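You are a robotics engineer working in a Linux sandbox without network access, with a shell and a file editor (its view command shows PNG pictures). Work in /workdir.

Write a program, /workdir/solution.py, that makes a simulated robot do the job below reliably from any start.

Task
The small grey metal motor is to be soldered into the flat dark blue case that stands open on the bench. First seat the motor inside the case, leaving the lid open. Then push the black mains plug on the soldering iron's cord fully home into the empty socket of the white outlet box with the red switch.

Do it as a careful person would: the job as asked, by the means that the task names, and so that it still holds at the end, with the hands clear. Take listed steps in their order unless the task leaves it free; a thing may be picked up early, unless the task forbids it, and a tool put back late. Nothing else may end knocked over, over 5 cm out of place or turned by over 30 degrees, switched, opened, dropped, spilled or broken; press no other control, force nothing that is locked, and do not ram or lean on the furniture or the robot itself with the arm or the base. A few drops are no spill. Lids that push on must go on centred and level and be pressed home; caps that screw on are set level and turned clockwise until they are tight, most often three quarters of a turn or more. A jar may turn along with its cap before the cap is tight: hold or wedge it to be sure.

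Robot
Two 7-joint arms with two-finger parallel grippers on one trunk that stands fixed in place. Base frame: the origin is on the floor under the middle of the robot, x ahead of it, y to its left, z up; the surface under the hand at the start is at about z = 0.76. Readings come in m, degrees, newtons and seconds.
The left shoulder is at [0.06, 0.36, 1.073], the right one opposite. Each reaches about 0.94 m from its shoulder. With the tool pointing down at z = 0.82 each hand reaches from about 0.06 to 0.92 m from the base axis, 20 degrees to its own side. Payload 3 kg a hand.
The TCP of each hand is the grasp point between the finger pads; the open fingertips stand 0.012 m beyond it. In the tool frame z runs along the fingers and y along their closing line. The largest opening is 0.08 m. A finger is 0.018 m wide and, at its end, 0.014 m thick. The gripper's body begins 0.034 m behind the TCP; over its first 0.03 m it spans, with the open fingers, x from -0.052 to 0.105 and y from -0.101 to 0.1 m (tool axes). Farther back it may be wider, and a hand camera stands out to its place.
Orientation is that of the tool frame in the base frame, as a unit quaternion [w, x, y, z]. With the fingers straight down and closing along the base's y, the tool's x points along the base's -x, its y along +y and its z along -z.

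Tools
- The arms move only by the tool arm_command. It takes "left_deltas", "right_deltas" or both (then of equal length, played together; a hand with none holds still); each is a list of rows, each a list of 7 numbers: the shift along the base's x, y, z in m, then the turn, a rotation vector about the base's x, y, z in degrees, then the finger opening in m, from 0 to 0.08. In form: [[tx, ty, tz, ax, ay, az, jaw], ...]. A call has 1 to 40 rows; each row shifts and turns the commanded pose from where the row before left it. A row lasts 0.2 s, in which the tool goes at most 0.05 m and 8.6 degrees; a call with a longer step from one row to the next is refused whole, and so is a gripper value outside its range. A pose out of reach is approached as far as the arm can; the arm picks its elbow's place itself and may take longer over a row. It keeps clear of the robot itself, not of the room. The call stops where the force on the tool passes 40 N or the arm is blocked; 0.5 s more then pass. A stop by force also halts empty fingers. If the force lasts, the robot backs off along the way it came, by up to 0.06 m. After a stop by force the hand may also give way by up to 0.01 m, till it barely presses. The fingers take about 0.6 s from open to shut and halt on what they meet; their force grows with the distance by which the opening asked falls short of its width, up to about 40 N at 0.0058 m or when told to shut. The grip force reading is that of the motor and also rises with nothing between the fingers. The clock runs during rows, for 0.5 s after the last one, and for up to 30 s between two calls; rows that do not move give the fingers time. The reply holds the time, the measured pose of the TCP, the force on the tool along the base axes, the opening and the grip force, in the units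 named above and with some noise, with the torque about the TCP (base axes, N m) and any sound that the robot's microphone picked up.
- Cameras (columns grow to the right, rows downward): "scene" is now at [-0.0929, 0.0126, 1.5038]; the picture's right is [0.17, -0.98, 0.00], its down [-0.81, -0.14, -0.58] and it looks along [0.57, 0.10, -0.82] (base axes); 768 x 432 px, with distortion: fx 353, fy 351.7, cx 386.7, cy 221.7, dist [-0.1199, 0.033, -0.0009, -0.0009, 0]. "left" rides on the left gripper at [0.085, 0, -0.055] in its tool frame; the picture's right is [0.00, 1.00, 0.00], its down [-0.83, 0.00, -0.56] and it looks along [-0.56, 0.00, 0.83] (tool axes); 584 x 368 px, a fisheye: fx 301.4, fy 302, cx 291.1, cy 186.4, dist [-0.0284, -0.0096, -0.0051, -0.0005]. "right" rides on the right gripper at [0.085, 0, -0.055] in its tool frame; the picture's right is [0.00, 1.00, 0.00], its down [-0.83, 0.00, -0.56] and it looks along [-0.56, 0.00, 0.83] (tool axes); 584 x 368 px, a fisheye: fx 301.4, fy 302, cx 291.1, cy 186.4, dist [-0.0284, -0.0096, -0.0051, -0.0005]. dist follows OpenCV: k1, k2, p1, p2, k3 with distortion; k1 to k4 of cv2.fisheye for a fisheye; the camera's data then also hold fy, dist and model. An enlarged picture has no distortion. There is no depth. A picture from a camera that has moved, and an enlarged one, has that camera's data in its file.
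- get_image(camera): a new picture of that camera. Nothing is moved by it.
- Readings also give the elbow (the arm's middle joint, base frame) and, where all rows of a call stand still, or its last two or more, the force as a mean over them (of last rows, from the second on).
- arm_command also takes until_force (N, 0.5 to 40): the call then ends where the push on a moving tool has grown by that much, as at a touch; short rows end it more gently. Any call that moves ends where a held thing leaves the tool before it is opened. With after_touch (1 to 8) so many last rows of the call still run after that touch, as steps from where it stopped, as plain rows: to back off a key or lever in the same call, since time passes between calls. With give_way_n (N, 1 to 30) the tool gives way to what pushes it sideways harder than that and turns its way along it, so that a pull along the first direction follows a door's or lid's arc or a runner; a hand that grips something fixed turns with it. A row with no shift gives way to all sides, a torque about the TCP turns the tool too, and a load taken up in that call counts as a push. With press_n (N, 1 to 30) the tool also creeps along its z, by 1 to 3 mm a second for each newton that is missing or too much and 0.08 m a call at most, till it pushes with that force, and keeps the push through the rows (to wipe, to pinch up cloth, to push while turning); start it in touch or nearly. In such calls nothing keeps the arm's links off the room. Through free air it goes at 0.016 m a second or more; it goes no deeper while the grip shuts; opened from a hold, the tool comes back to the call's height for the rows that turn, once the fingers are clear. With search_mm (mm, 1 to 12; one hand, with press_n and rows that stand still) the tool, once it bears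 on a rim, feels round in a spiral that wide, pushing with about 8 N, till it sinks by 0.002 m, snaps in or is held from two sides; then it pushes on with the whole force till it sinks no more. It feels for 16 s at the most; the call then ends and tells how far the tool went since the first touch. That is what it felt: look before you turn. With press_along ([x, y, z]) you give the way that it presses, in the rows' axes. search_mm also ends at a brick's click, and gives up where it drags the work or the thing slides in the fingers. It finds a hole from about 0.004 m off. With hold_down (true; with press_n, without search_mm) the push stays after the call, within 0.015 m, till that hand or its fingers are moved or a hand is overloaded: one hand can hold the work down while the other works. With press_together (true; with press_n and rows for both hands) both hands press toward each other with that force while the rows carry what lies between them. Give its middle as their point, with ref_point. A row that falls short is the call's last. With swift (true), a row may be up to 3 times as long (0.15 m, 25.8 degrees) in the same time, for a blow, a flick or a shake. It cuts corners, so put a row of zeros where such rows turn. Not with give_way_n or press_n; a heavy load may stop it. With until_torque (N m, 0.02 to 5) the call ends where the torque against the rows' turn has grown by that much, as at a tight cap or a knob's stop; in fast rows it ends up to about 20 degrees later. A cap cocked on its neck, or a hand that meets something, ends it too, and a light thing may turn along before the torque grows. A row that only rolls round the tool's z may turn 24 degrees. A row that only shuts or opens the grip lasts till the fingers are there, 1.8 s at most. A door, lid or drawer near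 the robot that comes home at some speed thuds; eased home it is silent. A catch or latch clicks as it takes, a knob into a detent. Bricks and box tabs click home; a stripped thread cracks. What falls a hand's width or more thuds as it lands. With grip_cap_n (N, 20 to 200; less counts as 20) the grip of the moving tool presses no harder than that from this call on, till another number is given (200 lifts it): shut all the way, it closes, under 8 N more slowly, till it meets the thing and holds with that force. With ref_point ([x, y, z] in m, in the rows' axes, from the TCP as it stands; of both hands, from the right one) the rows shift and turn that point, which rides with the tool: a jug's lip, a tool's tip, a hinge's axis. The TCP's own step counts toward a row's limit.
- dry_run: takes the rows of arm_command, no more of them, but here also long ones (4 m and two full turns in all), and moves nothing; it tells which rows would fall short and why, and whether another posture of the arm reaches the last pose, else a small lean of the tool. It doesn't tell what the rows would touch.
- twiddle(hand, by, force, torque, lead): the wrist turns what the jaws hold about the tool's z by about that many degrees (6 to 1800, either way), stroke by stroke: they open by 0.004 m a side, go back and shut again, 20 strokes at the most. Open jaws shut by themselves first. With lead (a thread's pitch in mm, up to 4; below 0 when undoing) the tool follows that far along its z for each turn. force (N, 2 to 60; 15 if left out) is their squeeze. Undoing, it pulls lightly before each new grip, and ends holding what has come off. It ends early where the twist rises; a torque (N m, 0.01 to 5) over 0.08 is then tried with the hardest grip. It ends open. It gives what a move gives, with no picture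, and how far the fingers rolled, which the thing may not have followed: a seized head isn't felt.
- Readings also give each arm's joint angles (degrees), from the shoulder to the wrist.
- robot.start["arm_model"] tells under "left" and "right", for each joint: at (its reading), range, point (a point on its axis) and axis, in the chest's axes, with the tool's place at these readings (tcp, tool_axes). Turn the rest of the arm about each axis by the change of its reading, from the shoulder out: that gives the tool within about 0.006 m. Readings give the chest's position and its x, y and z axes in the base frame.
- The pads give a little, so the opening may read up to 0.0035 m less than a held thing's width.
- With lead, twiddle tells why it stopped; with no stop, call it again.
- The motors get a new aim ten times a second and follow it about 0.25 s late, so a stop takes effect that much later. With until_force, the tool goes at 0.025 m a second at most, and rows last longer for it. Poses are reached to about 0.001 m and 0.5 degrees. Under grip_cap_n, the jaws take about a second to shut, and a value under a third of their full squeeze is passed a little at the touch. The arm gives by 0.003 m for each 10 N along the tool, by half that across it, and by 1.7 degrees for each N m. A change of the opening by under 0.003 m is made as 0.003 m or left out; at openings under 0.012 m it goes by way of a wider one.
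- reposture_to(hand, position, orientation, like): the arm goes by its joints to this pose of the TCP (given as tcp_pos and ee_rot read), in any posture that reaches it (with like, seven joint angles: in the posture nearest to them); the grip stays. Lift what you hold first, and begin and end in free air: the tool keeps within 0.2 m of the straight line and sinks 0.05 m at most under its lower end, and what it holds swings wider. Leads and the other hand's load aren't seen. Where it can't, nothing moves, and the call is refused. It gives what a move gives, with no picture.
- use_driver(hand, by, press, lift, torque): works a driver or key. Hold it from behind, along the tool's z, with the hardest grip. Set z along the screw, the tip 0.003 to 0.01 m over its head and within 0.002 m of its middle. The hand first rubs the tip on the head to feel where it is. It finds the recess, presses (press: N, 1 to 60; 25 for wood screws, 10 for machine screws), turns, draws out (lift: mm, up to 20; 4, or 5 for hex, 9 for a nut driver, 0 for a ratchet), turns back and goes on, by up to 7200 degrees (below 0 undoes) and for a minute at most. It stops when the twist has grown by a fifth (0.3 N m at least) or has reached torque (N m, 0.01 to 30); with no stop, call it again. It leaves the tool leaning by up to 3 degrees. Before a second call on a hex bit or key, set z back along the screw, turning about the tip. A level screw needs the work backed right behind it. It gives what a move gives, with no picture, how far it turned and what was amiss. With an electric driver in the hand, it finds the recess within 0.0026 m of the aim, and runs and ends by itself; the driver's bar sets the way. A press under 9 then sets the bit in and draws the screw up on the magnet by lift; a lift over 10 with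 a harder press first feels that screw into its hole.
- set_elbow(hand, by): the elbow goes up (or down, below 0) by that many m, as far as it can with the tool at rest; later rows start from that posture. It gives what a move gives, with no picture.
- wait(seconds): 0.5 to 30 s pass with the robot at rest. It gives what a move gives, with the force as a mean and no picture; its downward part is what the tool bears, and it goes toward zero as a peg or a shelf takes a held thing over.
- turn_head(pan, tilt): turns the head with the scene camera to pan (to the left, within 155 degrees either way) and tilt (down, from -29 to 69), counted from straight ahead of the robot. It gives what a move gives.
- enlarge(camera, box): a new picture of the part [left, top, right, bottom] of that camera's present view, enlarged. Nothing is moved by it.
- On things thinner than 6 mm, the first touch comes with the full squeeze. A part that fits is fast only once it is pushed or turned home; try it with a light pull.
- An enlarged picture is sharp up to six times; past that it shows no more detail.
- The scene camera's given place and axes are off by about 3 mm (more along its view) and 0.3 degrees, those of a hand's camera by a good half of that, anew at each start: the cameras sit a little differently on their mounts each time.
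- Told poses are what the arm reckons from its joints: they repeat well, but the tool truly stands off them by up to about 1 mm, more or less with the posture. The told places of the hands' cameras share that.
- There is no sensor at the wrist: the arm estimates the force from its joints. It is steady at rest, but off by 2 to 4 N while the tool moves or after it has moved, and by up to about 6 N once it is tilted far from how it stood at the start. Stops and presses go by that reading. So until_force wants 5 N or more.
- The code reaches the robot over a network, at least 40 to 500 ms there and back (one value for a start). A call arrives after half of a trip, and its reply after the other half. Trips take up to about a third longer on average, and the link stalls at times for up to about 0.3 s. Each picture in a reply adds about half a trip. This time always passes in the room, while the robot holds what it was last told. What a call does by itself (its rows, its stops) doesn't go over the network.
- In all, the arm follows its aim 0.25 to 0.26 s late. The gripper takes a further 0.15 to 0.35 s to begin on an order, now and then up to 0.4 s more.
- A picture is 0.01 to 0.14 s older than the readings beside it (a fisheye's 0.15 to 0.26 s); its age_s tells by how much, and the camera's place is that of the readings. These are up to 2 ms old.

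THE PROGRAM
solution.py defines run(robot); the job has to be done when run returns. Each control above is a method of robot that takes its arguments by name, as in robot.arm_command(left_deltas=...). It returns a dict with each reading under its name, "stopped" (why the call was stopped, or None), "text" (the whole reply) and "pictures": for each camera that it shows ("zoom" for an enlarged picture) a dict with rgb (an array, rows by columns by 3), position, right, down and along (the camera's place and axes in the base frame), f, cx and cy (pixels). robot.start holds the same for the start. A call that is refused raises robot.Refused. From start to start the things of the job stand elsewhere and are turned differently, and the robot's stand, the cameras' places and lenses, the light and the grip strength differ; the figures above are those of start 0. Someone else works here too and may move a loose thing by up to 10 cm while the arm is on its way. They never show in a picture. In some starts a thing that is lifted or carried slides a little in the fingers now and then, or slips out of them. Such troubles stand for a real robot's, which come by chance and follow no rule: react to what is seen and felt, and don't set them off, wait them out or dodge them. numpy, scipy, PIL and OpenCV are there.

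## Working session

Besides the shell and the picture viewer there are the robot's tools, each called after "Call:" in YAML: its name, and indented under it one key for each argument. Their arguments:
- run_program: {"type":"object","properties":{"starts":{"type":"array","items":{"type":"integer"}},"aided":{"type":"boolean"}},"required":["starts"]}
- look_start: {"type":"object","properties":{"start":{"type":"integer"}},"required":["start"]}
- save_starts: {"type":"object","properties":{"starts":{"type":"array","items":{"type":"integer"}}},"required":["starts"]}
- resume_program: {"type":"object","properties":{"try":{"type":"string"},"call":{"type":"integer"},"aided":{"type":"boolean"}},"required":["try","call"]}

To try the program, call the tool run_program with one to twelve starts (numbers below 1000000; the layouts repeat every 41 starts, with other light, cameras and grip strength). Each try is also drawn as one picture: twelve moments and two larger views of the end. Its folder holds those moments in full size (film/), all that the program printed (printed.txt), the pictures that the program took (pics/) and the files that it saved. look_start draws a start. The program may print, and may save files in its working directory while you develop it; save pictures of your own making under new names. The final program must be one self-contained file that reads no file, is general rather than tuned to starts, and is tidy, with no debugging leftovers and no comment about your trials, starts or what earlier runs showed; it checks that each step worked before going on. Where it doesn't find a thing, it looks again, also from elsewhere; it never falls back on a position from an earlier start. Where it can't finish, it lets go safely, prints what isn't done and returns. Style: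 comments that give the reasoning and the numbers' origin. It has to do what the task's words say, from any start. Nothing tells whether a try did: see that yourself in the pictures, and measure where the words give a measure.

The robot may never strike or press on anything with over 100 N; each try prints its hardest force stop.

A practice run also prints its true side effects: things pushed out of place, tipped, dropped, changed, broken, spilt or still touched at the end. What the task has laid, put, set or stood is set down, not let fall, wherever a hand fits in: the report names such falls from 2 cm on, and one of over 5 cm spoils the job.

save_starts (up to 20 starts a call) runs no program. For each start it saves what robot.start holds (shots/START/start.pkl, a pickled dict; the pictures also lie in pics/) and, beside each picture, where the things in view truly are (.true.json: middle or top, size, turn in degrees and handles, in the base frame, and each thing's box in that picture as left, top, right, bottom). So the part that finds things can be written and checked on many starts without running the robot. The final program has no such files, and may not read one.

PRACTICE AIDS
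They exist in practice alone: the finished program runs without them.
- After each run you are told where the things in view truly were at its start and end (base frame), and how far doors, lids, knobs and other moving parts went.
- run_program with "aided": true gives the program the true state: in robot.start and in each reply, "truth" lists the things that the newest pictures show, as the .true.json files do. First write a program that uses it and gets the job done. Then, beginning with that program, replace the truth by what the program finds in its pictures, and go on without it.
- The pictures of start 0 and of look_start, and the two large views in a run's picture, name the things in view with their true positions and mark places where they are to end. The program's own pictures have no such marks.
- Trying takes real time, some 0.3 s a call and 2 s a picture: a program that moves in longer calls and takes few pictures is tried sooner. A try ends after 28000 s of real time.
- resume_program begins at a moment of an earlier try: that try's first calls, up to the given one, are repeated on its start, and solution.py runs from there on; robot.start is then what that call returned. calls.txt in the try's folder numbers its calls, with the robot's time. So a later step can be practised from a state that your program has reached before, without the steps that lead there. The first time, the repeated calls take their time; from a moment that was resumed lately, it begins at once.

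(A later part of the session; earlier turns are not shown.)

```bash
cd /workdir && cat src/f_steps.py
```

```text
# ----------------------------------------------------------------- the job

class Job:
    """The steps of the job, and the rounds of looking and doing that lead through them."""

    def __init__(self, robot):
        self.rig = Rig(robot)
        self.seen = Scene(self.rig)
        self.failed_grasps = []
        self.middle = 0.0       # the y about which the work lies
        self.carried = None     # the thing that a hand holds in the air
        self.case_home = None   # where the case stood before the plug's turn came
        self.motor_laid = self.plug_pushed = False

    # ---- getting about

    def transit(self, hand, goal):
        """A route over everything on the bench. The hand turns with the fingers
        straight down, where it reaches equally far at every heading."""
        model, start = self.rig.models[hand], self.rig.pose(hand)
        if apart(goal, start) < 0.08 and start[2] > HOVER - 0.01:
            return list(np.linspace(start, goal, 5))
        over = [model.drawn_in(upright(raised(end, HOVER + 0.03))) for end in (start, goal)]
        return [start, raised(start, HOVER), *over, goal]

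    def go(self, hand, goal):
        """Take the empty hand to a pose in free air; by its joints if a straight
        way is out of the wrist's range."""
        if apart(self.rig.pose(hand), goal) < 0.01:
            return
        self.rig.jaw[hand] = 0.08
        route = self.transit(hand, goal)
        if self.rig.can_follow(hand, route[1:]):
            self.rig.move(hand, route[1:] + [goal], speed=0.24)
        else:
            self.rig.move(hand, [self.rig.models[hand].drawn_in(raised(route[0], HOVER + 0.1))])
            self.rig.swing(hand, goal)

    def inner_first(self, hands):
        """The hand that is further across moves first, as it may block the other."""
        return sorted(hands, key=lambda hand: SIDE[hand] * (self.rig.pose(hand)[1] - self.middle))

    def rest(self, *hands):
        """Beside the shoulders: out of the other arm's way and of the head's view."""
        for hand in self.inner_first(hands):
            self.go(hand, np.array([0.36, 0.56 * SIDE[hand], 1.08, 115 * SIDE[hand], -20, 0]))

    def survey(self):
        """Look at the bench from the head and from both sides; from 0.3 m up, the
        hands' cameras take in all of it. What isn't found is looked for again
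        from further forward and from further back."""
        if self.seen.socket is None:
            self.rest(*SIDE)
            self.seen.find_socket()
        x, self.middle = self.seen.socket[:2]
        for back, aside in ((0.28, 0.21), (0.17, 0.17), (0.44, 0.24)):
            for hand in self.inner_first(SIDE):
                pose = np.array([x - back, self.middle + aside * SIDE[hand], 1.05, 90 * SIDE[hand], 0, 0])
                self.go(hand, self.rig.models[hand].drawn_in(pose))
            missing = self.seen.survey(plug_wanted=self.motor_laid)
            if not missing:
                return
        self.seen.doubted = []
        raise Setback(f"the {missing} isn't to be seen")

    def withdraw(self, hand):
        """Let go, opening only by 6 mm a side, and leave the bench."""
        rig = self.rig
        rig.unload(hand)
        if rig.jaw[hand] == 0:
            rig.grip(hand, rig.gap(hand) + 0.013)
            if self.carried:
                self.seen.released(self.carried, rig.pose(hand))
            self.carried = None
        pose, model = rig.pose(hand), rig.models[hand]
        if pose[2] < CARRY - 0.005:
            _, free, out = way_out(pose, hand_boxes(rig.jaw[hand]), self.seen.obstacles(), self.seen.case)
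            if model.overreach(shifted(pose, out)) > 0:
                free, out = UP * 0.03, UP * 0.09
            free, out = shifted(pose, free), shifted(pose, out)
            rig.move(hand, [free, out, model.drawn_in(raised(out, HOVER))], speed=0.08)

    def free_spots(self, hand, pitch, boxes, obstacles):
        """Other places on the bench as hand poses, with their cost. The hand needs
        room there, and the thing room to be taken again from any side. Near ones with
        little turn are best, towards where it first lay: a cord that is drawn out drags the
        case along. A bent one topples the plug, so a toppled plug is turned in line with it.
        One that is wound round the case would shut the lid if it were wound further."""
        seen, pose, steps = self.seen, self.rig.pose(hand), np.arange(-0.21, 0.22, 0.03)
        root = seen.along_cord() if self.carried == "plug" and seen.plug_toppled() else None
        wound = self.carried == "plug" and seen.cord_bearing(pose) < -135
        for dx, dy, turned in itertools.product(steps, steps, range(-90, 91, 30)):
            spot = np.r_[pose[:2] + [dx, dy], BENCH + 0.01, pose[3] + turned, pitch, 0]
            on_bench = 0.35 < spot[0] < seen.socket[0] - 0.1 and abs(spot[1]) < 0.35
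            if on_bench and spacing(spot, pose) > 0.04 and self.rig.models[hand].overreach(spot) < -0.02:
                room = min(CLEAR, *(hand_room(raised(spot, BENCH + z), boxes, obstacles) for z in (0.03, 0.06, 0.1)))
                around = min(0.125, np.linalg.norm(obstacles[:, :2] - spot[:2], axis=1).min())
                way = 7 * spacing(spot, pose) + 3 * spacing(spot, seen.first_seen[self.carried])
                way -= wound * wrap(bearing(spot[:2] - seen.case[:2]) - bearing(pose[:2] - seen.case[:2])) / 70
                bend = turned / 2
                if root is not None:
                    bend = wrap(bearing(thing_axes(seen.plug)[:, 0]) + turned - bearing(spot[:2] - root))
                yield way + abs(bend) / 30 - 200 * room - 20 * around, spot

    def set_down(self, hand, pitch):
        """Lower what the hand holds onto a free spot; failing that, straight down."""
        rig, pose, model = self.rig, self.rig.pose(hand), self.rig.models[hand]
        boxes = np.r_[hand_boxes(0.05), LOADS[self.carried]]
        obstacles = self.seen.obstacles("clutter", *(("plug", "cord") if self.carried == "motor" else ("motor",)))
        spots = list(self.free_spots(hand, pitch, boxes, obstacles))
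        for least in (CLOSE, OUT_OF_REACH):
            plans = []
            for cost, spot in spots:
                over = [model.drawn_in(raised(end, CARRY)) for end in (pose, upright((pose + spot) / 2), spot)]
                legs = [Leg([pose, shifted(pose, UP * 0.02), over[0]], boxes, OUT_OF_REACH),
                        Leg([*over, raised(spot, BENCH + 0.06)], boxes, least),
                        Leg([raised(spot, BENCH + 0.06), raised(spot, BENCH + 0.02)], boxes, OUT_OF_REACH)]
                plans.append(Plan(cost, hand, 0.0, legs, None))
            if plan := self.choose(plans, obstacles):
                rig.move(hand, [pose for leg in plan.legs[:2] for pose in leg.route[1:]], speed=0.1)
                break
        rig.move(hand, [shifted(rig.pose(hand), UP * (BENCH + 0.01 - rig.pose(hand)[2]))], speed=0.02, touch=6)
        self.withdraw(hand)

    def let_go(self):
        """Leave nothing in the hands, and the hands in free air."""
        for hand in SIDE:
            if self.rig.jaw[hand] == 0:
                self.rig.nudge(hand, np.zeros(6))       # fingers that lost hold shut meanwhile
                if self.carried and self.rig.gap(hand) > 0.012:
                    self.rig.unload(hand)
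                    self.set_down(hand, self.rig.pose(hand)[4])
        for hand in SIDE:
            self.withdraw(hand)

    # ---- choosing a grasp

    def choose(self, plans, obstacles):
        """The cheapest plan that the model and the robot can both follow. Plans are
        rehearsed in batches, until none of the rest promises to be much cheaper."""
        plans, passed = sorted(plans, key=lambda plan: plan.cost)[:1500], []
        while plans or passed:
            if passed and (not plans or passed[0].cost <= plans[0].cost + 0.15):
                plan = passed.pop(0)
                if self.rig.can_follow(plan.hand, [pose for leg in plan.legs for pose in leg.route[1:]]):
                    return plan
                continue
            batch = [plan for plan in plans if (plan.hand, len(plan.legs)) == (plans[0].hand, len(plans[0].legs))][:20]
            plans = [plan for plan in plans if not any(plan is taken for taken in batch)]
            passed = sorted(passed + self.rehearse(batch, obstacles), key=lambda plan: plan.cost)
        return None

    def rehearse(self, batch, obstacles):
        """Those of one hand's plans that pass on the model, at their full cost."""
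        hand = batch[0].hand
        joints = self.rig.joints(hand)
        for i in range(len(batch[0].legs)):
            legs = [plan.legs[i] for plan in batch]
            joints, rooms = try_routes(self.rig.models[hand], joints, [leg.route for leg in legs],
                                       [leg.boxes for leg in legs], obstacles)
            fits = rooms > legs[0].least
            batch = [plan._replace(cost=plan.cost + 0.3 * tightness(room - legs[0].least))
                     for plan, room, fit in zip(batch, rooms, fits) if fit]
            joints = joints[fits]
            if not batch:
                break
        return batch

    def pick_plans(self, hand, grasp, cost, openings, obstacles):
        """Plans up to the lift for one grasp: over to it, and down and up. A narrow
        opening, a long way and a grasp like one that failed all add to the cost."""
        for opening in openings:
            boxes = hand_boxes(opening)
            if self.rig.models[hand].overreach(grasp) > 0 or hand_room(grasp, boxes, obstacles) < CLOSE:
                continue
            room, free, out = way_out(grasp, boxes, obstacles, self.seen.case)
            if room < CLOSE:
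                continue
            extra = tightness(room) + 15 * (openings[0] - opening)
            extra += 0.5 * sum(np.abs(wrap(failed - grasp)[3:5]).max() < 8 for failed in self.failed_grasps) ** 2
            for wound in windings(grasp, hand):
                near, back = shifted(wound, free), shifted(wound, out)
                there = self.transit(hand, raised(back, HOVER))
                legs = [Leg(there, hand_boxes(0.08), CLEAR),
                        Leg([there[-1], back, near, wound, near, back], boxes, CLOSE)]
                yield Plan(cost + extra + 0.3 * min(apart(there[0], there[-1]), 0.4), hand, opening, legs, wound)

    def fetch(self, thing, make_plan):
        """Go over the thing, plan anew from a close look, and take it; it may be
        moved until the last moment. Returns the plan with the rest of the way."""
        rig, looked_with = self.rig, None
        self.seen.doubted.append(getattr(self.seen, thing))     # until it is in the hand
        self.rest(*SIDE)
        for _ in range(5):
            plan = make_plan()
            if plan is None:
                raise Setback(f"found no way to take the {thing}")
            hand, (hover, back, near) = plan.hand, plan.legs[1].route[:3]
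            if hand == looked_with and apart(rig.pose(hand), hover) < 0.05:
                break
            self.rest(other(hand))
            rig.jaw[hand] = 0.08
            rig.move(hand, plan.legs[0].route[1:] + [hover], speed=0.24)
            self.seen.look_closely(hand, thing)
            looked_with = hand
        else:
            raise Setback(f"no way to take the {thing} holds up to a close look")
        rig.jaw[hand] = plan.opening
        rig.move(hand, [hover, hover, back, back], speed=0.12)
        rig.move(hand, [near, near], speed=0.08)
        self.failed_grasps.append(plan.grasp)       # until it is known to hold
        self.seen.confirm(hand, thing)
        if rig.move(hand, [plan.grasp], speed=0.025, touch=10) and (rig.pose(hand) - plan.grasp)[2] > 0.004:
            raise Setback(f"the fingers met something above the {thing}")
        if not GAPS[thing][0] < rig.grip(hand, 0.0, GRIPS[thing]) < GAPS[thing][1]:
            raise Setback(f"the fingers didn't close on the {thing} as they should")
        self.failed_grasps.pop()
        self.carried, self.seen.doubted = thing, []
        rig.move(hand, plan.legs[1].route[-2:], speed=0.08)
        return plan

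    # ---- the motor

    def motor_places(self, obstacles):
        """Hand poses that lay the motor down near the middle of the case, as
        (cost, pose, the two shifts out). The hand is far wider than the case, so
        its long side must run along the lid, and it leans away from it."""
        places, boxes = [], hand_boxes(0.036)
        for heading, pitch, x in itertools.product((0, -25, 25, 180, 155, 205), PITCHES, (0.002, 0.008, 0.013)):
            spot = np.array([x, 0, CASE_FLOOR + pad_lift(pitch)]) + MOTOR_AHEAD * level(heading)
            pose = np.r_[on_case(self.seen.case, spot), self.seen.case[2] + heading, pitch, 0]
            if hand_room(pose, boxes, obstacles) > 0.004:
                room, free, out = way_out(pose, boxes, obstacles, self.seen.case)
                if room > 0.004:
                    places.append((1.5 * tightness(room) + 15 * x + 0.1 * (heading % 180 != 0), pose, free, out))
        return places

    def motor_carries(self, plan, places):
        """The plan, carried on to each of the places: low over the bench, low at
        first, or over the lid all the way."""
        model, boxes, (there, down) = self.rig.models[plan.hand], hand_boxes(0.036), plan.legs
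        for cost, place, free, out in places:
            # A motor that is let go askew drops at one end: 4 mm at 15 degrees.
            askew = abs(place[4] - plan.grasp[4])
            if askew > 16 or model.overreach(place) > 0:
                continue
            for wound in windings(shifted(place, UP * 0.012 * np.sin(np.radians(askew))), plan.hand):
                near, back = shifted(wound, free), shifted(wound, out)
                for extra, first, last in ((0, SKIM, SKIM), (0.15, SKIM, CARRY), (0.35, CARRY, CARRY)):
                    start, end = down.route[-2 if first == SKIM else -1], near if last == SKIM else back
                    lifted, above = raised(start, first), raised(end, last)
                    halfway = np.r_[(lifted + above)[:2] / 2, first, wound[3], above[4] / 2, 0]
                    way = [start, lifted, model.drawn_in(upright(lifted)), model.drawn_in(halfway), above]
                    legs = [there, down._replace(route=[*down.route[:-1], start]),
                            Leg(way, np.r_[boxes, LOADS["motor"]], CLEAR),
                            Leg([above, end, near, wound, near, back], boxes, CLOSE)]
                    extra += 0.02 * askew + 0.001 * abs(wound[3] - start[3])
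                    yield plan._replace(cost=plan.cost + cost + extra, legs=legs)

    def motor_plan(self):
        """Across the motor's body if there is room, else by its ends. The cord comes to
        no harm if brushed, and the clutter's shape is known only roughly, so they may
        be given up. If no grasp suits the case, the motor is first moved to a freer place."""
< truncated lines 264-466 >
...rig.move(hand, [raised(way.arc[0], rig.pose(hand)[2])], speed=0.05)
            rig.settle(hand, way.arc[0])
            rig.move(hand, way.arc[1:], speed=0.008, touch=22)
            rig.move(hand, [shifted(rig.pose(hand), -0.008 * level(way.waiting[3]))], speed=0.04)
            rig.grip(hand, 0.0)
            rig.move(hand, [way.waiting, way.waiting], speed=0.05)
        raise Setback("the plug can't be brought to an angle that reaches the socket")

    def enter_socket(self, hand, held):
        """Lower the pins into the holes. What is least sure is the plug's tilt in
        the fingers, so further tries go forward and back, by the play of a pin in
        its hole. Returns the load that the arm reads in free air, or None if the
        pins sank less than the 3 mm that the arm may give on the plate."""
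        rig = self.rig
        for dx in (0, 0.0015, -0.0015, 0.003, -0.003):
            level_with = self.pose_for(held, (dx, 0, 0))
            rig.settle(hand, shifted(level_with, UP * 0.004))
            rest_load = rig.load(hand)
            rig.move(hand, [shifted(level_with, UP * -0.010)], speed=0.01, touch=12)
            self.note("enter", hand, dx, level_with[2] - rig.pose(hand)[2])
            if level_with[2] - rig.pose(hand)[2] > 0.003:
                return rest_load
            rig.move(hand, [shifted(rig.pose(hand), UP * 0.005)], speed=0.04)
        return None

    def push(self, hand, held, rest_load):
        """Press down with up to 33 N: the task names 25, and the robot stops at 40.
        The stretched arm gives about 1 mm a newton downward but is over ten
        times stiffer along its length; pressing swings it outward and pitches
        the hand, which would wedge the pins. So the hand turns with whatever
        twists the pins, and at the full force it also rocks a little."""
        rig = self.rig
        outward = unit((rig.pose(hand)[:3] - rig.models[hand].points[1]) * [1, 1, 0])
        rocking = [-1.0, -1.0, 2.0, 1.5, -1.5]
        for _ in range(25):
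            pose, (force, torque) = rig.pose(hand), rig.load(hand) - rest_load
            self.note("push", hand, force, torque)
            if not rocking or (rig.snapped and force[2] > 15):
                break
            pins = pose[:3] + tool_axes(pose) @ held.tips + UP * PIN_LENGTH / 2
            spin = np.clip(1.7 * (torque - np.cross(pins - tool_point(pose), force)), -1, 1) * [0.5, 1, 0]
            step = np.clip((33 - force[2]) / 3500, 0.0015, 0.005)
            if force[2] > 31:
                spin[1], step = -rocking.pop(0), 0.0
            shift = np.cross(np.radians(spin), pose[:3] - pins) - UP * step
            shift += outward * (np.clip(force @ outward, -15, 15) / 25000 - 0.1 * step)
            rig.nudge(hand, np.r_[shift, 0, -spin[1], spin[0]])
        rig.unload(hand)

    def press_home(self, hand, held, rest_load):
        """Push until the plug snaps in. One that jams is let go of: it then
        stands up in the holes by itself, and is taken anew."""
        rig, depth = self.rig, 0.0
        for _ in range(3):
            self.push(hand, held, rest_load)
            self.note("pushed", hand, rig.snapped)
            if rig.snapped:
                return True
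            rig.grip(hand, PLUG[1] + 0.006)
            before, depth = depth, self.seen.plug_depth(hand)
            held = self.best_hold(hand)
            rig.settle(hand, self.pose_for(held, (0, 0, -depth)))
            rig.grip(hand, 0.0)
            if depth < before + 0.001:
                break
        return depth > PIN_LENGTH - 0.0015

    def best_hold(self, hand):
        """The hold nearest to the plug's middle that reaches the socket."""
        for behind in (0.003, 0.008, 0.013):
            tips = np.array([behind, 0, -0.004]) + TIPS
            least = self.least_pitch(hand, held_as(tips, 0))
            if least is not None and least < 40:
                break
        return held_as(tips, max((least or 52) + 4, min(self.rig.pose(hand)[4], 45)))

    def plug_in(self):
        """Take the plug to the outlet, set it in the holes and press it home."""
        rig = self.rig
        self.plug_pushed = False
        if self.case_home is None:
            self.case_home = self.seen.case
        if self.case_in_the_way() and (plan := self.case_plan(list(self.plugging_hands()))):
            return self.shift_case(plan)
        plan = self.fetch("plug", self.plug_plan)
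        if plan.aside is not None:
            return self.set_down(plan.hand, plan.aside)
        hand, waiting = plan.hand, plan.legs[3].route[1]
        rig.move(hand, plan.legs[2].route[1:] + plan.legs[2].route[-1:], speed=0.15)
        self.seen.confirm(hand)
        self.failed_grasps.append(plan.grasp)       # should there be another try
        # The other hand looks on from as far ahead as it reaches, so as to see past the fingers.
        side = SIDE[other(hand)]
        onlooker = np.r_[waiting[0] + 0.12, waiting[1] + 0.26 * side, 0.99, 55 * side, 0, -30 * side]
        self.go(other(hand), rig.models[other(hand)].drawn_in(onlooker))
        for _ in range(3):
            rig.move(hand, [raised(waiting, rig.pose(hand)[2]), waiting, waiting], speed=0.06)
            held, way = self.straighten_plug(hand)
            rig.move(hand, [way.before, self.pose_for(held, (0, 0, 0.004))], speed=0.04)
            rig.snapped, waiting = False, way.waiting
            rest_load = self.enter_socket(hand, held)
            if rest_load is not None:
                self.carried = None
                self.seen.released("plug", self.seen.socket)
                self.plug_pushed = self.press_home(hand, held, rest_load)
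                if self.plug_pushed:
                    return self.withdraw(hand)
                # The cord may lie under the plug: out, and in again.
                self.carried = "plug"
                rig.move(hand, [shifted(rig.pose(hand), UP * 0.025)], speed=0.02)
        raise Setback("the plug didn't go home")

    # ---- the case and its lid

    def case_in_the_way(self):
        """Whether the lid bars every way of the plug to the socket. A plug that lies
        right beside the case is moved first, or it would be hemmed in."""
        seen = self.seen
        if self.socket_free(seen.case, self.plugging_hands()) or spacing(seen.plug, seen.case) < 0.13:
            return False
        self.rest(*SIDE)
        return (plan := self.plug_plan()) is None or plan.aside is not None

    def case_offset(self, case):
        """How far a case there is from its home, as a share of the 5 cm or
        30 degrees from which the task counts a thing out of place."""
        home = case if self.case_home is None else self.case_home
        return max(spacing(case, home) / 0.05, abs(wrap(case[2] - home[2])) / 30)

    def case_places(self, hands, around):
        """The three free places nearest to the case's home that let those hands by, if any are named."""
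        case, home, places = self.seen.case, self.case_home, []
        shifts = [(0, 0), *itertools.product((0.015, 0.03, 0.04), range(0, 360, 30))]
        for (far, way), turned in itertools.product(shifts, (0, -12, 12, -22, 22)):
            place = np.r_[home[:2] + far * level(way)[:2], case[2] + wrap(home[2] + turned - case[2]), case[3]]
            if off_case(place, around).min() > CLEAR:
                places.append(place)
        places.sort(key=self.case_offset)
        return list(itertools.islice((at for at in places if not hands or self.socket_free(at, hands, 0.008)), 3))

    def case_plan(self, hands):
        """To take the case by a side wall, with the hand's long side along the lid, and slide it."""
        case, obstacles, plans = self.seen.case, self.seen.obstacles("motor", "plug", "clutter"), []
        around = obstacles[off_case(case, obstacles) > 0.012]       # the lid leans out by 7 mm
        places = self.case_places(hands, around)
        for hand, side, heading, pitch in itertools.product(SIDE, (1, -1), (0, 180), PITCHES):
            spot = np.array([0.015, side * (CASE[1] - CASE_WALL) / 2, CASE_FLOOR + pad_lift(pitch)])
            grasp = np.r_[on_case(case, spot), case[2] + heading, pitch, 0]
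            picks = self.pick_plans(hand, grasp, 0.004 * abs(pitch), (0.022,), obstacles)
            for pick, place in itertools.product(picks, places):
                there, down = pick.legs
                slid = np.r_[on_case(place, spot), pick.grasp[3] + place[2] - case[2], pitch, 0]
                if hand_room(slid, down.boxes, around) > CLOSE:
                    legs = [there, down._replace(route=down.route[:4]),
                            Leg([pick.grasp, slid], down.boxes, OUT_OF_REACH)]
                    plans.append(pick._replace(cost=pick.cost + self.case_offset(place), legs=legs))
        return self.choose(plans, obstacles)

    def shift_case(self, plan):
        """Slide the case, slowly enough for the motor to stay put in it; it stops at anything in its way."""
        rig, seen, hand = self.rig, self.seen, plan.hand
        _, back, near, grasp = plan.legs[1].route
        rig.jaw[hand] = plan.opening
        rig.move(hand, plan.legs[0].route[1:], speed=0.2)
        rig.move(hand, [back, near, near], speed=0.08)
        seen.confirm(hand)
        if rig.move(hand, [grasp], speed=0.025, touch=8) and (rig.pose(hand) - grasp)[2] > 0.004:
            raise Setback("the fingers met something above the case's wall")
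        if rig.grip(hand, 0.0) > CASE_WALL + 0.003:
            raise Setback("the fingers closed on more than the case's wall")
        rig.move(hand, [plan.legs[2].route[-1]], speed=0.02, touch=12)
        pose, places = rig.pose(hand), np.array([np.r_[seen.case[:2], BENCH], seen.motor[:3]])
        middle, motor = pose[:3] + (places - grasp[:3]) @ turn("z", pose[3] - grasp[3]).T
        seen.case = np.r_[middle[:2], seen.case[2] + pose[3] - grasp[3], seen.case[3]]
        seen.released("motor", motor)
        self.withdraw(hand)

    def put_case_back(self):
        """The case is light enough for the cord to drag it along."""
        self.rest(*SIDE)
        plan = self.case_plan([])
        if plan is None:
            raise Setback("found no way to put the case back")
        self.shift_case(plan)

    def lid_route(self, heading, most_lean, y):
        """The poses in which the face of the shut fingers takes the lid's free edge round,
        at y along that edge, from before it to past it. The lower the lid, the more they
        point at its hinge, as far as the reach allows; upright ones lift it by friction.
        A lid that rests on the motor gapes by 14 mm, which lets their tips in by 7 mm only."""
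        case, route = self.seen.case, []
        way = -np.cos(np.radians(heading - case[2]))        # 1 with the hand's camera over the hinge
        first = case[3] - np.interp(case[3], (10, 60), (0, 6))      # 8 mm short of a lid that is up
        angles = [first, *np.linspace(first, LID_OPEN + 2, 7), LID_OPEN - 10]
        for angle, off in zip(angles, (0.018, 0.001, -0.002, -0.002, -0.002, -0.002, -0.001, 0, 0.04)):
            pose = np.r_[0, 0, 0, heading, max(way * np.clip(80 - angle, 0, most_lean), -30), 0]
            face, _, along = tool_axes(pose).T
            pose[:3] = on_lid(np.r_[case[:3], angle], np.array([CASE[0] / 2 + off, y, -CASE_WALL / 2]))
            route.append(shifted(pose, along * np.interp(angle, (10, 40), (-0.002, 0.003)) - way * face * 0.009))
        return route

    def open_lid(self):
        """The lid turns at the lightest touch, even the cord's. Shut fingers come in
        under its free edge and take it back along its arc; they may brush the rim."""
        rig, case, plans = self.rig, self.seen.case, []
        self.rest(*SIDE)
        for hand, aside, lean, y in itertools.product(SIDE, (180, 0), (50, 35, 20, 10), (0, 0.042, -0.042)):
            for pose in windings(np.r_[0, 0, 0, case[2] + aside, 0, 0], hand):
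                route = self.lid_route(pose[3], lean, y)
                there = self.transit(hand, raised(route[0], HOVER))
                legs = [Leg(there, hand_boxes(0), CLEAR), Leg([there[-1], *route], hand_boxes(0), -CLOSE)]
                cost = 0.3 * (aside == 0) - lean / 25 + 5 * abs(y) + apart(there[0], there[-1])
                plans.append(Plan(cost, hand, 0.0, legs, None))
        plan = self.choose(plans, self.seen.obstacles("plug", "clutter", lid=False))
        plan = plan or self.choose(plans, self.seen.obstacles("plug", lid=False))
        if plan is None:
            raise Setback("found no way to the lid")
        hand, (_, before, *arc, after) = plan.hand, plan.legs[1].route
        rig.jaw[hand] = 0.0
        rig.move(hand, plan.legs[0].route[1:] + [before, before], speed=0.15)
        rig.move(hand, arc, speed=0.02, touch=8)
        rig.move(hand, [shifted(rig.pose(hand), 0.01 * level(case[2])), after], speed=0.05)

    # ---- the whole

    def undone(self):
        """The steps that the last survey shows are left, with what is amiss."""
        seen = self.seen
        steps = [(seen.case[3] > LID_OPEN - 3, self.open_lid, "the lid isn't fully open"),
                 (self.motor_laid and seen.motor_in_case(), self.seat_motor, "the motor isn't seated in the case"),
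                 (self.plug_pushed and seen.plug_in_socket(), self.plug_in, "the plug isn't home in the socket"),
                 (self.case_offset(seen.case) < 0.88, self.put_case_back, "the case is out of its place")]
        return {step: what for done, step, what in steps if not done}

    def work(self):
        """Each round looks at the bench and takes the first step that is left. A plug
        that falls badly takes a few rounds to stand up again, hence its many tries.
        A lid that won't stay open doesn't hold up the rest; it gets another try once the cord has moved."""
        tries = {self.open_lid: 2, self.seat_motor: 10, self.plug_in: 16, self.put_case_back: 3}
        left, blind_rounds = {self.survey: "the motor isn't seated and the plug isn't in"}, 0
        while blind_rounds < 4:
            try:
                blind_rounds += 1
                self.let_go()
                self.survey()
                left, blind_rounds = self.undone(), 0
                steps = [step for step in left if tries[step] or step != self.open_lid]
                if not steps or not tries[steps[0]]:
                    break
                tries[self.open_lid] += steps[0] == self.plug_in and not tries[self.open_lid]
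                tries[steps[0]] -= 1
                steps[0]()
            except (Setback, ValueError) as setback:        # the latter: nothing to choose from
                print(f"Setback: {setback}")
        else:
            with contextlib.suppress(Setback):
                self.let_go()
        print("Not done, as last seen: " + "; ".join(left.values()) if left else "Done.")

    def note(self, *a):
        pass
```

```bash
cd /workdir && python3 - <<'E'
import cv2, numpy as np
d='runs/045_start118/pics/'
names=['093_left','096_left','109_zoom','110_zoom','111_zoom','112_zoom','281_zoom','282_zoom','283_zoom','284_zoom','285_zoom','286_zoom']
ims=[]
for n in names:
    im=cv2.resize(cv2.imread(d+n+'.png'),(440,330))
    im=np.clip(255*(im/255.)**0.6,0,255).astype(np.uint8)
    cv2.putText(im,n,(5,20),0,0.6,(0,255,255),2); ims.append(im)
cv2.imwrite('/tmp/a.png',np.vstack([np.hstack(ims[i:i+3]) for i in range(0,len(ims),3)]))
E
```

```text
(no output)
```

View /tmp/a.png

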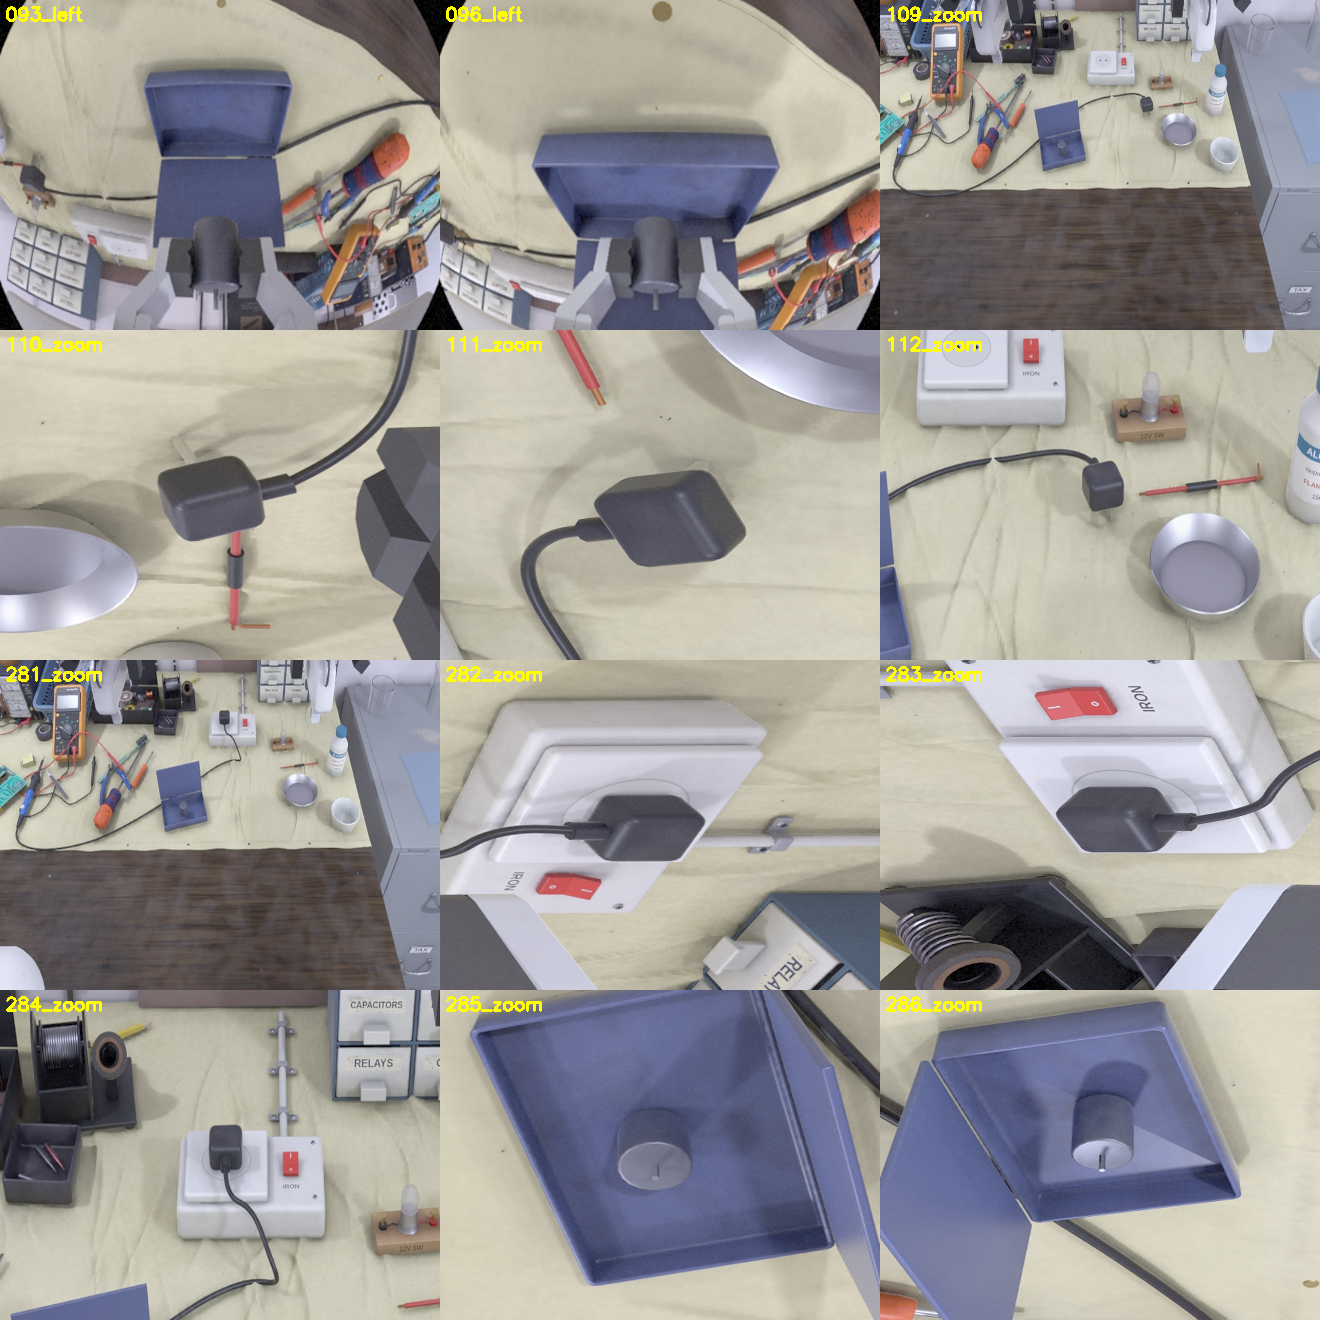

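```bash
cd /workdir && sed -n 260,470p src/f_steps.py
```

```text
    def motor_plan(self):
        """Across the motor's body if there is room, else by its ends. The cord comes to
        no harm if brushed, and the clutter's shape is known only roughly, so they may
        be given up. If no grasp suits the case, the motor is first moved to a freer place."""
        motor = self.seen.motor
        for soft in (("clutter", "plug", "cord"), ("clutter", "plug"), ("plug",)):
            obstacles, picks = self.seen.obstacles(*soft), []
            for hand, aside, pitch in itertools.product(SIDE, (0, 180, 90, 270), PITCHES):
                by_ends = aside % 180 != 0
                spot = motor[:3] + UP * (pad_lift(pitch) - MOTOR_RADIUS)
                spot += level(motor[3]) * MOTOR_SHAFT / 2 if by_ends else level(motor[3] + aside) * MOTOR_AHEAD
                cost = 0.3 + 0.9 * by_ends + 0.004 * abs(pitch) - 0.5 * SIDE[hand] * motor[1]
                picks += self.pick_plans(hand, np.r_[spot, motor[3] + aside, pitch, 0], cost,
                                         (0.046,) if by_ends else (0.04, 0.03), obstacles)
            places = self.motor_places(obstacles)
            plan = self.choose([plan for pick in picks for plan in self.motor_carries(pick, places)], obstacles)
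            if plan:
                return plan
        return self.choose([pick._replace(aside=pick.grasp[4]) for pick in picks], obstacles)

    def seat_motor(self):
        """Carry the motor to the case and lower it until it touches the floor."""
        rig = self.rig
        # One that fell into the case is laid anew, but counts if it can't be taken.
        self.motor_laid = self.seen.motor_in_case() and self.motor_plan() is None
        if self.motor_laid:
            return None
        # If it couldn't be taken for the plug beside it, that is moved aside.
        if self.seen.plug_by_motor() and self.seen.doubts(self.seen.motor):
            plan = self.fetch("plug", lambda: self.plug_plan(plugging=False))
        else:
            plan = self.fetch("motor", self.motor_plan)
        if plan.aside is not None:
            return self.set_down(plan.hand, plan.aside)
        hand, (_, end, near, place, _, back) = plan.hand, plan.legs[3].route
        for route, speed in ((plan.legs[2].route[1:], 0.15), ([end, near], 0.08)):
            rig.move(hand, route + route[-1:], speed)
            self.seen.confirm(hand)
        # Aimed 2 mm into the floor, so that the motor is surely down. Resting
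        # on the case's rim, it would stop 12 mm short.
        rig.move(hand, [shifted(place, UP * -0.002)], speed=0.02, touch=6)
        if rig.gap(hand) < 0.015 or (rig.pose(hand) - place)[2] > 0.01:
            raise Setback("the motor didn't come down on the case's floor")
        rig.grip(hand, rig.gap(hand) + 0.012)
        self.carried, self.motor_laid = None, True
        self.seen.released("motor", place)
        rig.move(hand, [near, back, raised(back, HOVER)], speed=0.08)

    # ---- the way of the plug

    def pose_for(self, held, tips, tilt=0.0):
        """The hand pose that brings the pins' tips to a place at the outlet, the
        plug being tilted by so much (pins forward)."""
        pose = np.r_[0, 0, 0, self.seen.socket[3], held.pitch + tilt, 0]
        pose[:3] = self.seen.at_outlet(tips) - tool_axes(pose) @ held.tips
        return pose

    def least_pitch(self, hand, held, slack=0.0):
        """The least pitch at which the hand, swung about the pads, would reach
        the plug in the socket. Past 56 degrees the reach grows no more."""
        seated = self.pose_for(held, (0, 0, -PIN_LENGTH))
        pitches = [pitch for pitch in range(10, 57)
                   if self.rig.models[hand].overreach(np.r_[seated[:4], pitch, 0]) < slack]
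        return min(pitches, default=None)

    def plugging_hands(self):
        """Each hand that reaches the socket, with the plug's middle from its pads (a hold
        on the rear half adds to the reach), its least pitch, and the arm's posture there."""
        for hand in SIDE:
            body = np.array([0.008, 0, -0.003])
            if (self.least_pitch(hand, held_as(body + TIPS, 0)) or 90) > 36:
                body = np.array([0.013, 0, -0.004])
            least = self.least_pitch(hand, held_as(body + TIPS, 0))
            if least is not None:
                there = self.pose_for(held_as(body + TIPS, least), (-0.06, 0, 0.03))
                yield hand, body, least, self.rig.models[hand].posture(there)

    def socket_free(self, case, hands, room=0.0):
        """Whether a case there lets one of those hands by with a plug that was picked up steeply."""
        return any(self.outlet_way(hand, posture, held_as(body + TIPS, 10), least + 4, case, room)
                   for hand, body, least, posture in hands)

    def swing_arc(self, held, wanted, y):
        """The poses that swing the plug between the pads by pushing its pins
        against the plate's front edge: an arc about the tips, which stay 9 mm
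        under the plate's top. It goes 25 degrees at most before the next look."""
        pitch = np.clip(held.pitch + 35, wanted - 14, wanted - 4)
        first = pitch - held.pitch
        last = max(first - 25, pitch - wanted) - 3      # pads and arm give by 3 degrees
        edge = np.array([-PLATE_HALF - PIN_RADIUS, y, -0.009])
        arc = [self.pose_for(swung(held, pitch - tilt), edge + [0.0005, 0, 0], tilt)
               for tilt in np.linspace(first, last, 4)]
        return [self.pose_for(held, edge - [0.005, 0, 0], first), *arc]

    def outlet_way(self, hand, joints, held, wanted, case, least_room=0.0):
        """The poses at the outlet: waiting where the hand's camera looks down on
        the holes, swinging the plug to the wanted pitch, and coming in low over
        the plate, whose edge then holds the cord back. They are shifted aside or
        up if the case's lid is in the way; None if that doesn't give the least room."""
        ready, ways = swung(held, wanted), []
        for y, x, z, before in ((0, -0.068, 0.045, (-0.05, 0, 0.004)), (0.028, -0.068, 0.045, (-0.045, 0.025, 0.004)),
                                (-0.028, -0.068, 0.045, (-0.045, -0.025, 0.004)), (0, -0.06, 0.08, (-0.01, 0, 0.025))):
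            waiting = np.r_[self.seen.at_outlet([x, y, z]), self.seen.socket[3], wanted, 0]
            arc, last = [waiting] * 5, waiting
            if held.pitch < wanted:
                arc, last = self.swing_arc(held, wanted, y), self.swing_arc(swung(held, wanted - 8), wanted, y)[0]
            inward = [self.pose_for(ready, tips) for tips in (before, (0, 0, 0.004), (0, 0, -0.011))]
            ways.append(OutletWay(waiting, arc, inward[0], [waiting, arc[0], last, waiting, *inward]))
        rooms = try_routes(self.rig.models[hand], joints, [way.route for way in ways],
                           [hand_boxes(PLUG[1])] * len(ways), lid_skin(case))[1]
        return ways[np.argmax(np.minimum(rooms, 0.012))] if rooms.max() > least_room else None

    def plug_carries(self, plan, ending):
        """The plan, carried on to the socket. The plug goes round the case the
        way its cord came, so that the cord isn't drawn across the lid."""
        model, case, boxes = self.rig.models[plan.hand], self.seen.case, hand_boxes(PLUG[1])
        start, waiting = plan.legs[1].route[-1], ending.waiting
        ends = np.array([start[:2], waiting[:2]]) - case[:2]
        angles = np.linspace(self.seen.cord_bearing(start), bearing(ends[1]), 6)[1:5]
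        radii = np.maximum(np.linspace(*np.linalg.norm(ends, axis=1), 6)[1:5], 0.2 if angles[0] > 170 else 0.12)
        round_case = case[:2] + level(angles[:, None])[:, :2] * radii[:, None]
        for extra in (0, 0.06):
            lifted = raised(start, CARRY + extra)
            way = [start, lifted, model.drawn_in(upright(lifted))]
            for spot, turned, leant in zip(round_case, (0.3, 0.7, 1, 1), (0, 0, 0.4, 0.8)):
                heading = start[3] + turned * (waiting[3] - start[3])
                way.append(model.drawn_in(np.r_[spot, lifted[2], heading, leant * waiting[4], 0]))
            way.append(raised(waiting, lifted[2]))
            legs = [Leg(way, np.r_[boxes, LOADS["plug"]], CLEAR), Leg([way[-1], *ending.route], boxes, 0.001)]
            yield plan._replace(cost=plan.cost + 3 * extra + 0.001 * abs(start[3]), legs=plan.legs + legs)

    def plug_plan(self, plugging=True):
        """Straight to the socket, or, at a far higher cost, to a better place on the
        bench. The clutter's shape is known only roughly, so it may be given up."""
        for soft in (("motor", "clutter"), ("motor",)):
            obstacles = self.seen.obstacles(*soft)
            direct = self.plugging_plans(obstacles) if plugging else []
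            if plan := self.choose([*direct, *self.righting_plans(obstacles)], obstacles):
                return plan
        return None

    def plugging_plans(self, obstacles):
        """The fingers close along the line of the pins. The hand comes from the cord's
        side: the cord then leaves the socket towards the robot and stays from under the plug."""
        plug, axes = self.seen.plug, thing_axes(self.seen.plug)
        if self.seen.plug_toppled():
            return
        for hand, body, least, posture in self.plugging_hands():
            for pitch in (*range(-30, least - 4, 5), least + 2, least + 4, *range(least + 10, 62, 7)):
                swing = max(0, least - pitch)
                cost = 0.01 * least + (0.15 + (swing / 50) ** 2 if swing else 0.01 * abs(pitch - least - 4))
                grasp = pose_of(plug[:3] - axes @ body, axes @ pitched(pitch))
                # Past a swing of 55 degrees, the plate's edge would push along the pins.
                if swing > 55 or not -40 < grasp[4] < 60 or grasp[2] < BENCH + pad_lift(grasp[4]):
                    continue
                picks = list(self.pick_plans(hand, grasp, cost, (0.05, 0.043), obstacles))
                wanted = least + 4 if swing else pitch
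                ending = picks and self.outlet_way(hand, posture, held_as(body + TIPS, pitch), wanted, self.seen.case)
                if ending:
                    for pick in picks:
                        yield from self.plug_carries(pick, ending)

    def righting_plans(self, obstacles):
        """Plans that only move a fallen or hemmed-in plug to a free place, and turn
        its pins downward by pitching the hand. One that lies on its side is taken
        by its front and back, above the cord. A palm that comes down on a cord that
        stands up would roll the plug over."""
        plug, axes = self.seen.plug, thing_axes(self.seen.plug)
        on_side = abs(axes[2, 1]) > 0.6
        cord = plug[:3] + (box_skin(np.array([0.03, 0.008, 0.008])) + [-0.045, 0, 0]) @ axes.T
        for hand, aside, pitch in itertools.product(SIDE, (-90, 90), (*PITCHES, 58)):
            spot = plug[:3] + UP * (pad_lift(pitch) + 0.003 if on_side else 0.004)
            grasp = np.r_[spot, bearing(axes[:, 0 if on_side else 1]) + aside, pitch, 0]
            in_hand = tool_axes(grasp).T @ axes
            tilt, release = min((np.linalg.norm(pitched(at) @ in_hand[:, 2] - UP), at) for at in range(-30, 61, 5))
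            cost = 3 + 4 * tilt + 0.01 * abs(pitch) + (hand_room(grasp, hand_boxes(0.056)[:6], cord) < 0)
            for plan in self.pick_plans(hand, grasp, cost, (0.056, 0.046), obstacles):
                yield plan._replace(aside=release)

    # ---- plugging in

    def look_at_holes(self, hand):
        """Place the holes; from a little to either side, if the cord hides them."""
        start = self.rig.pose(hand)
        for aside in (0.02, -0.02, 0):
            if self.seen.place_socket(hand):
                break
            self.rig.move(hand, [shifted(start, [0, aside, 0.005])] * 2, speed=0.05)

    def straighten_plug(self, hand):
        """Swing the plug until the socket is in reach; returns how it is held and
        the way on. In the lightest grip it turns at about 7 N on the pins."""
        rig = self.rig
        self.look_at_holes(hand)
        for _ in range(7):
            held = self.seen.held_plug(hand)
            least = self.least_pitch(hand, held, 0.0012)
            if least is None:
                break
            wanted = held.pitch if held.pitch >= least else least + 5
            way = self.outlet_way(hand, rig.joints(hand), held, wanted, self.seen.case, BRUSHING)
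            if way is None:
                break
            if held.pitch >= least:
                return held, way
            rig.grip(hand, 0.0, 20)
            rig.move(hand, [raised(way.arc[0], rig.pose(hand)[2])], speed=0.05)
            rig.settle(hand, way.arc[0])
            rig.move(hand, way.arc[1:], speed=0.008, touch=22)
            rig.move(hand, [shifted(rig.pose(hand), -0.008 * level(way.waiting[3]))], speed=0.04)
            rig.grip(hand, 0.0)
```

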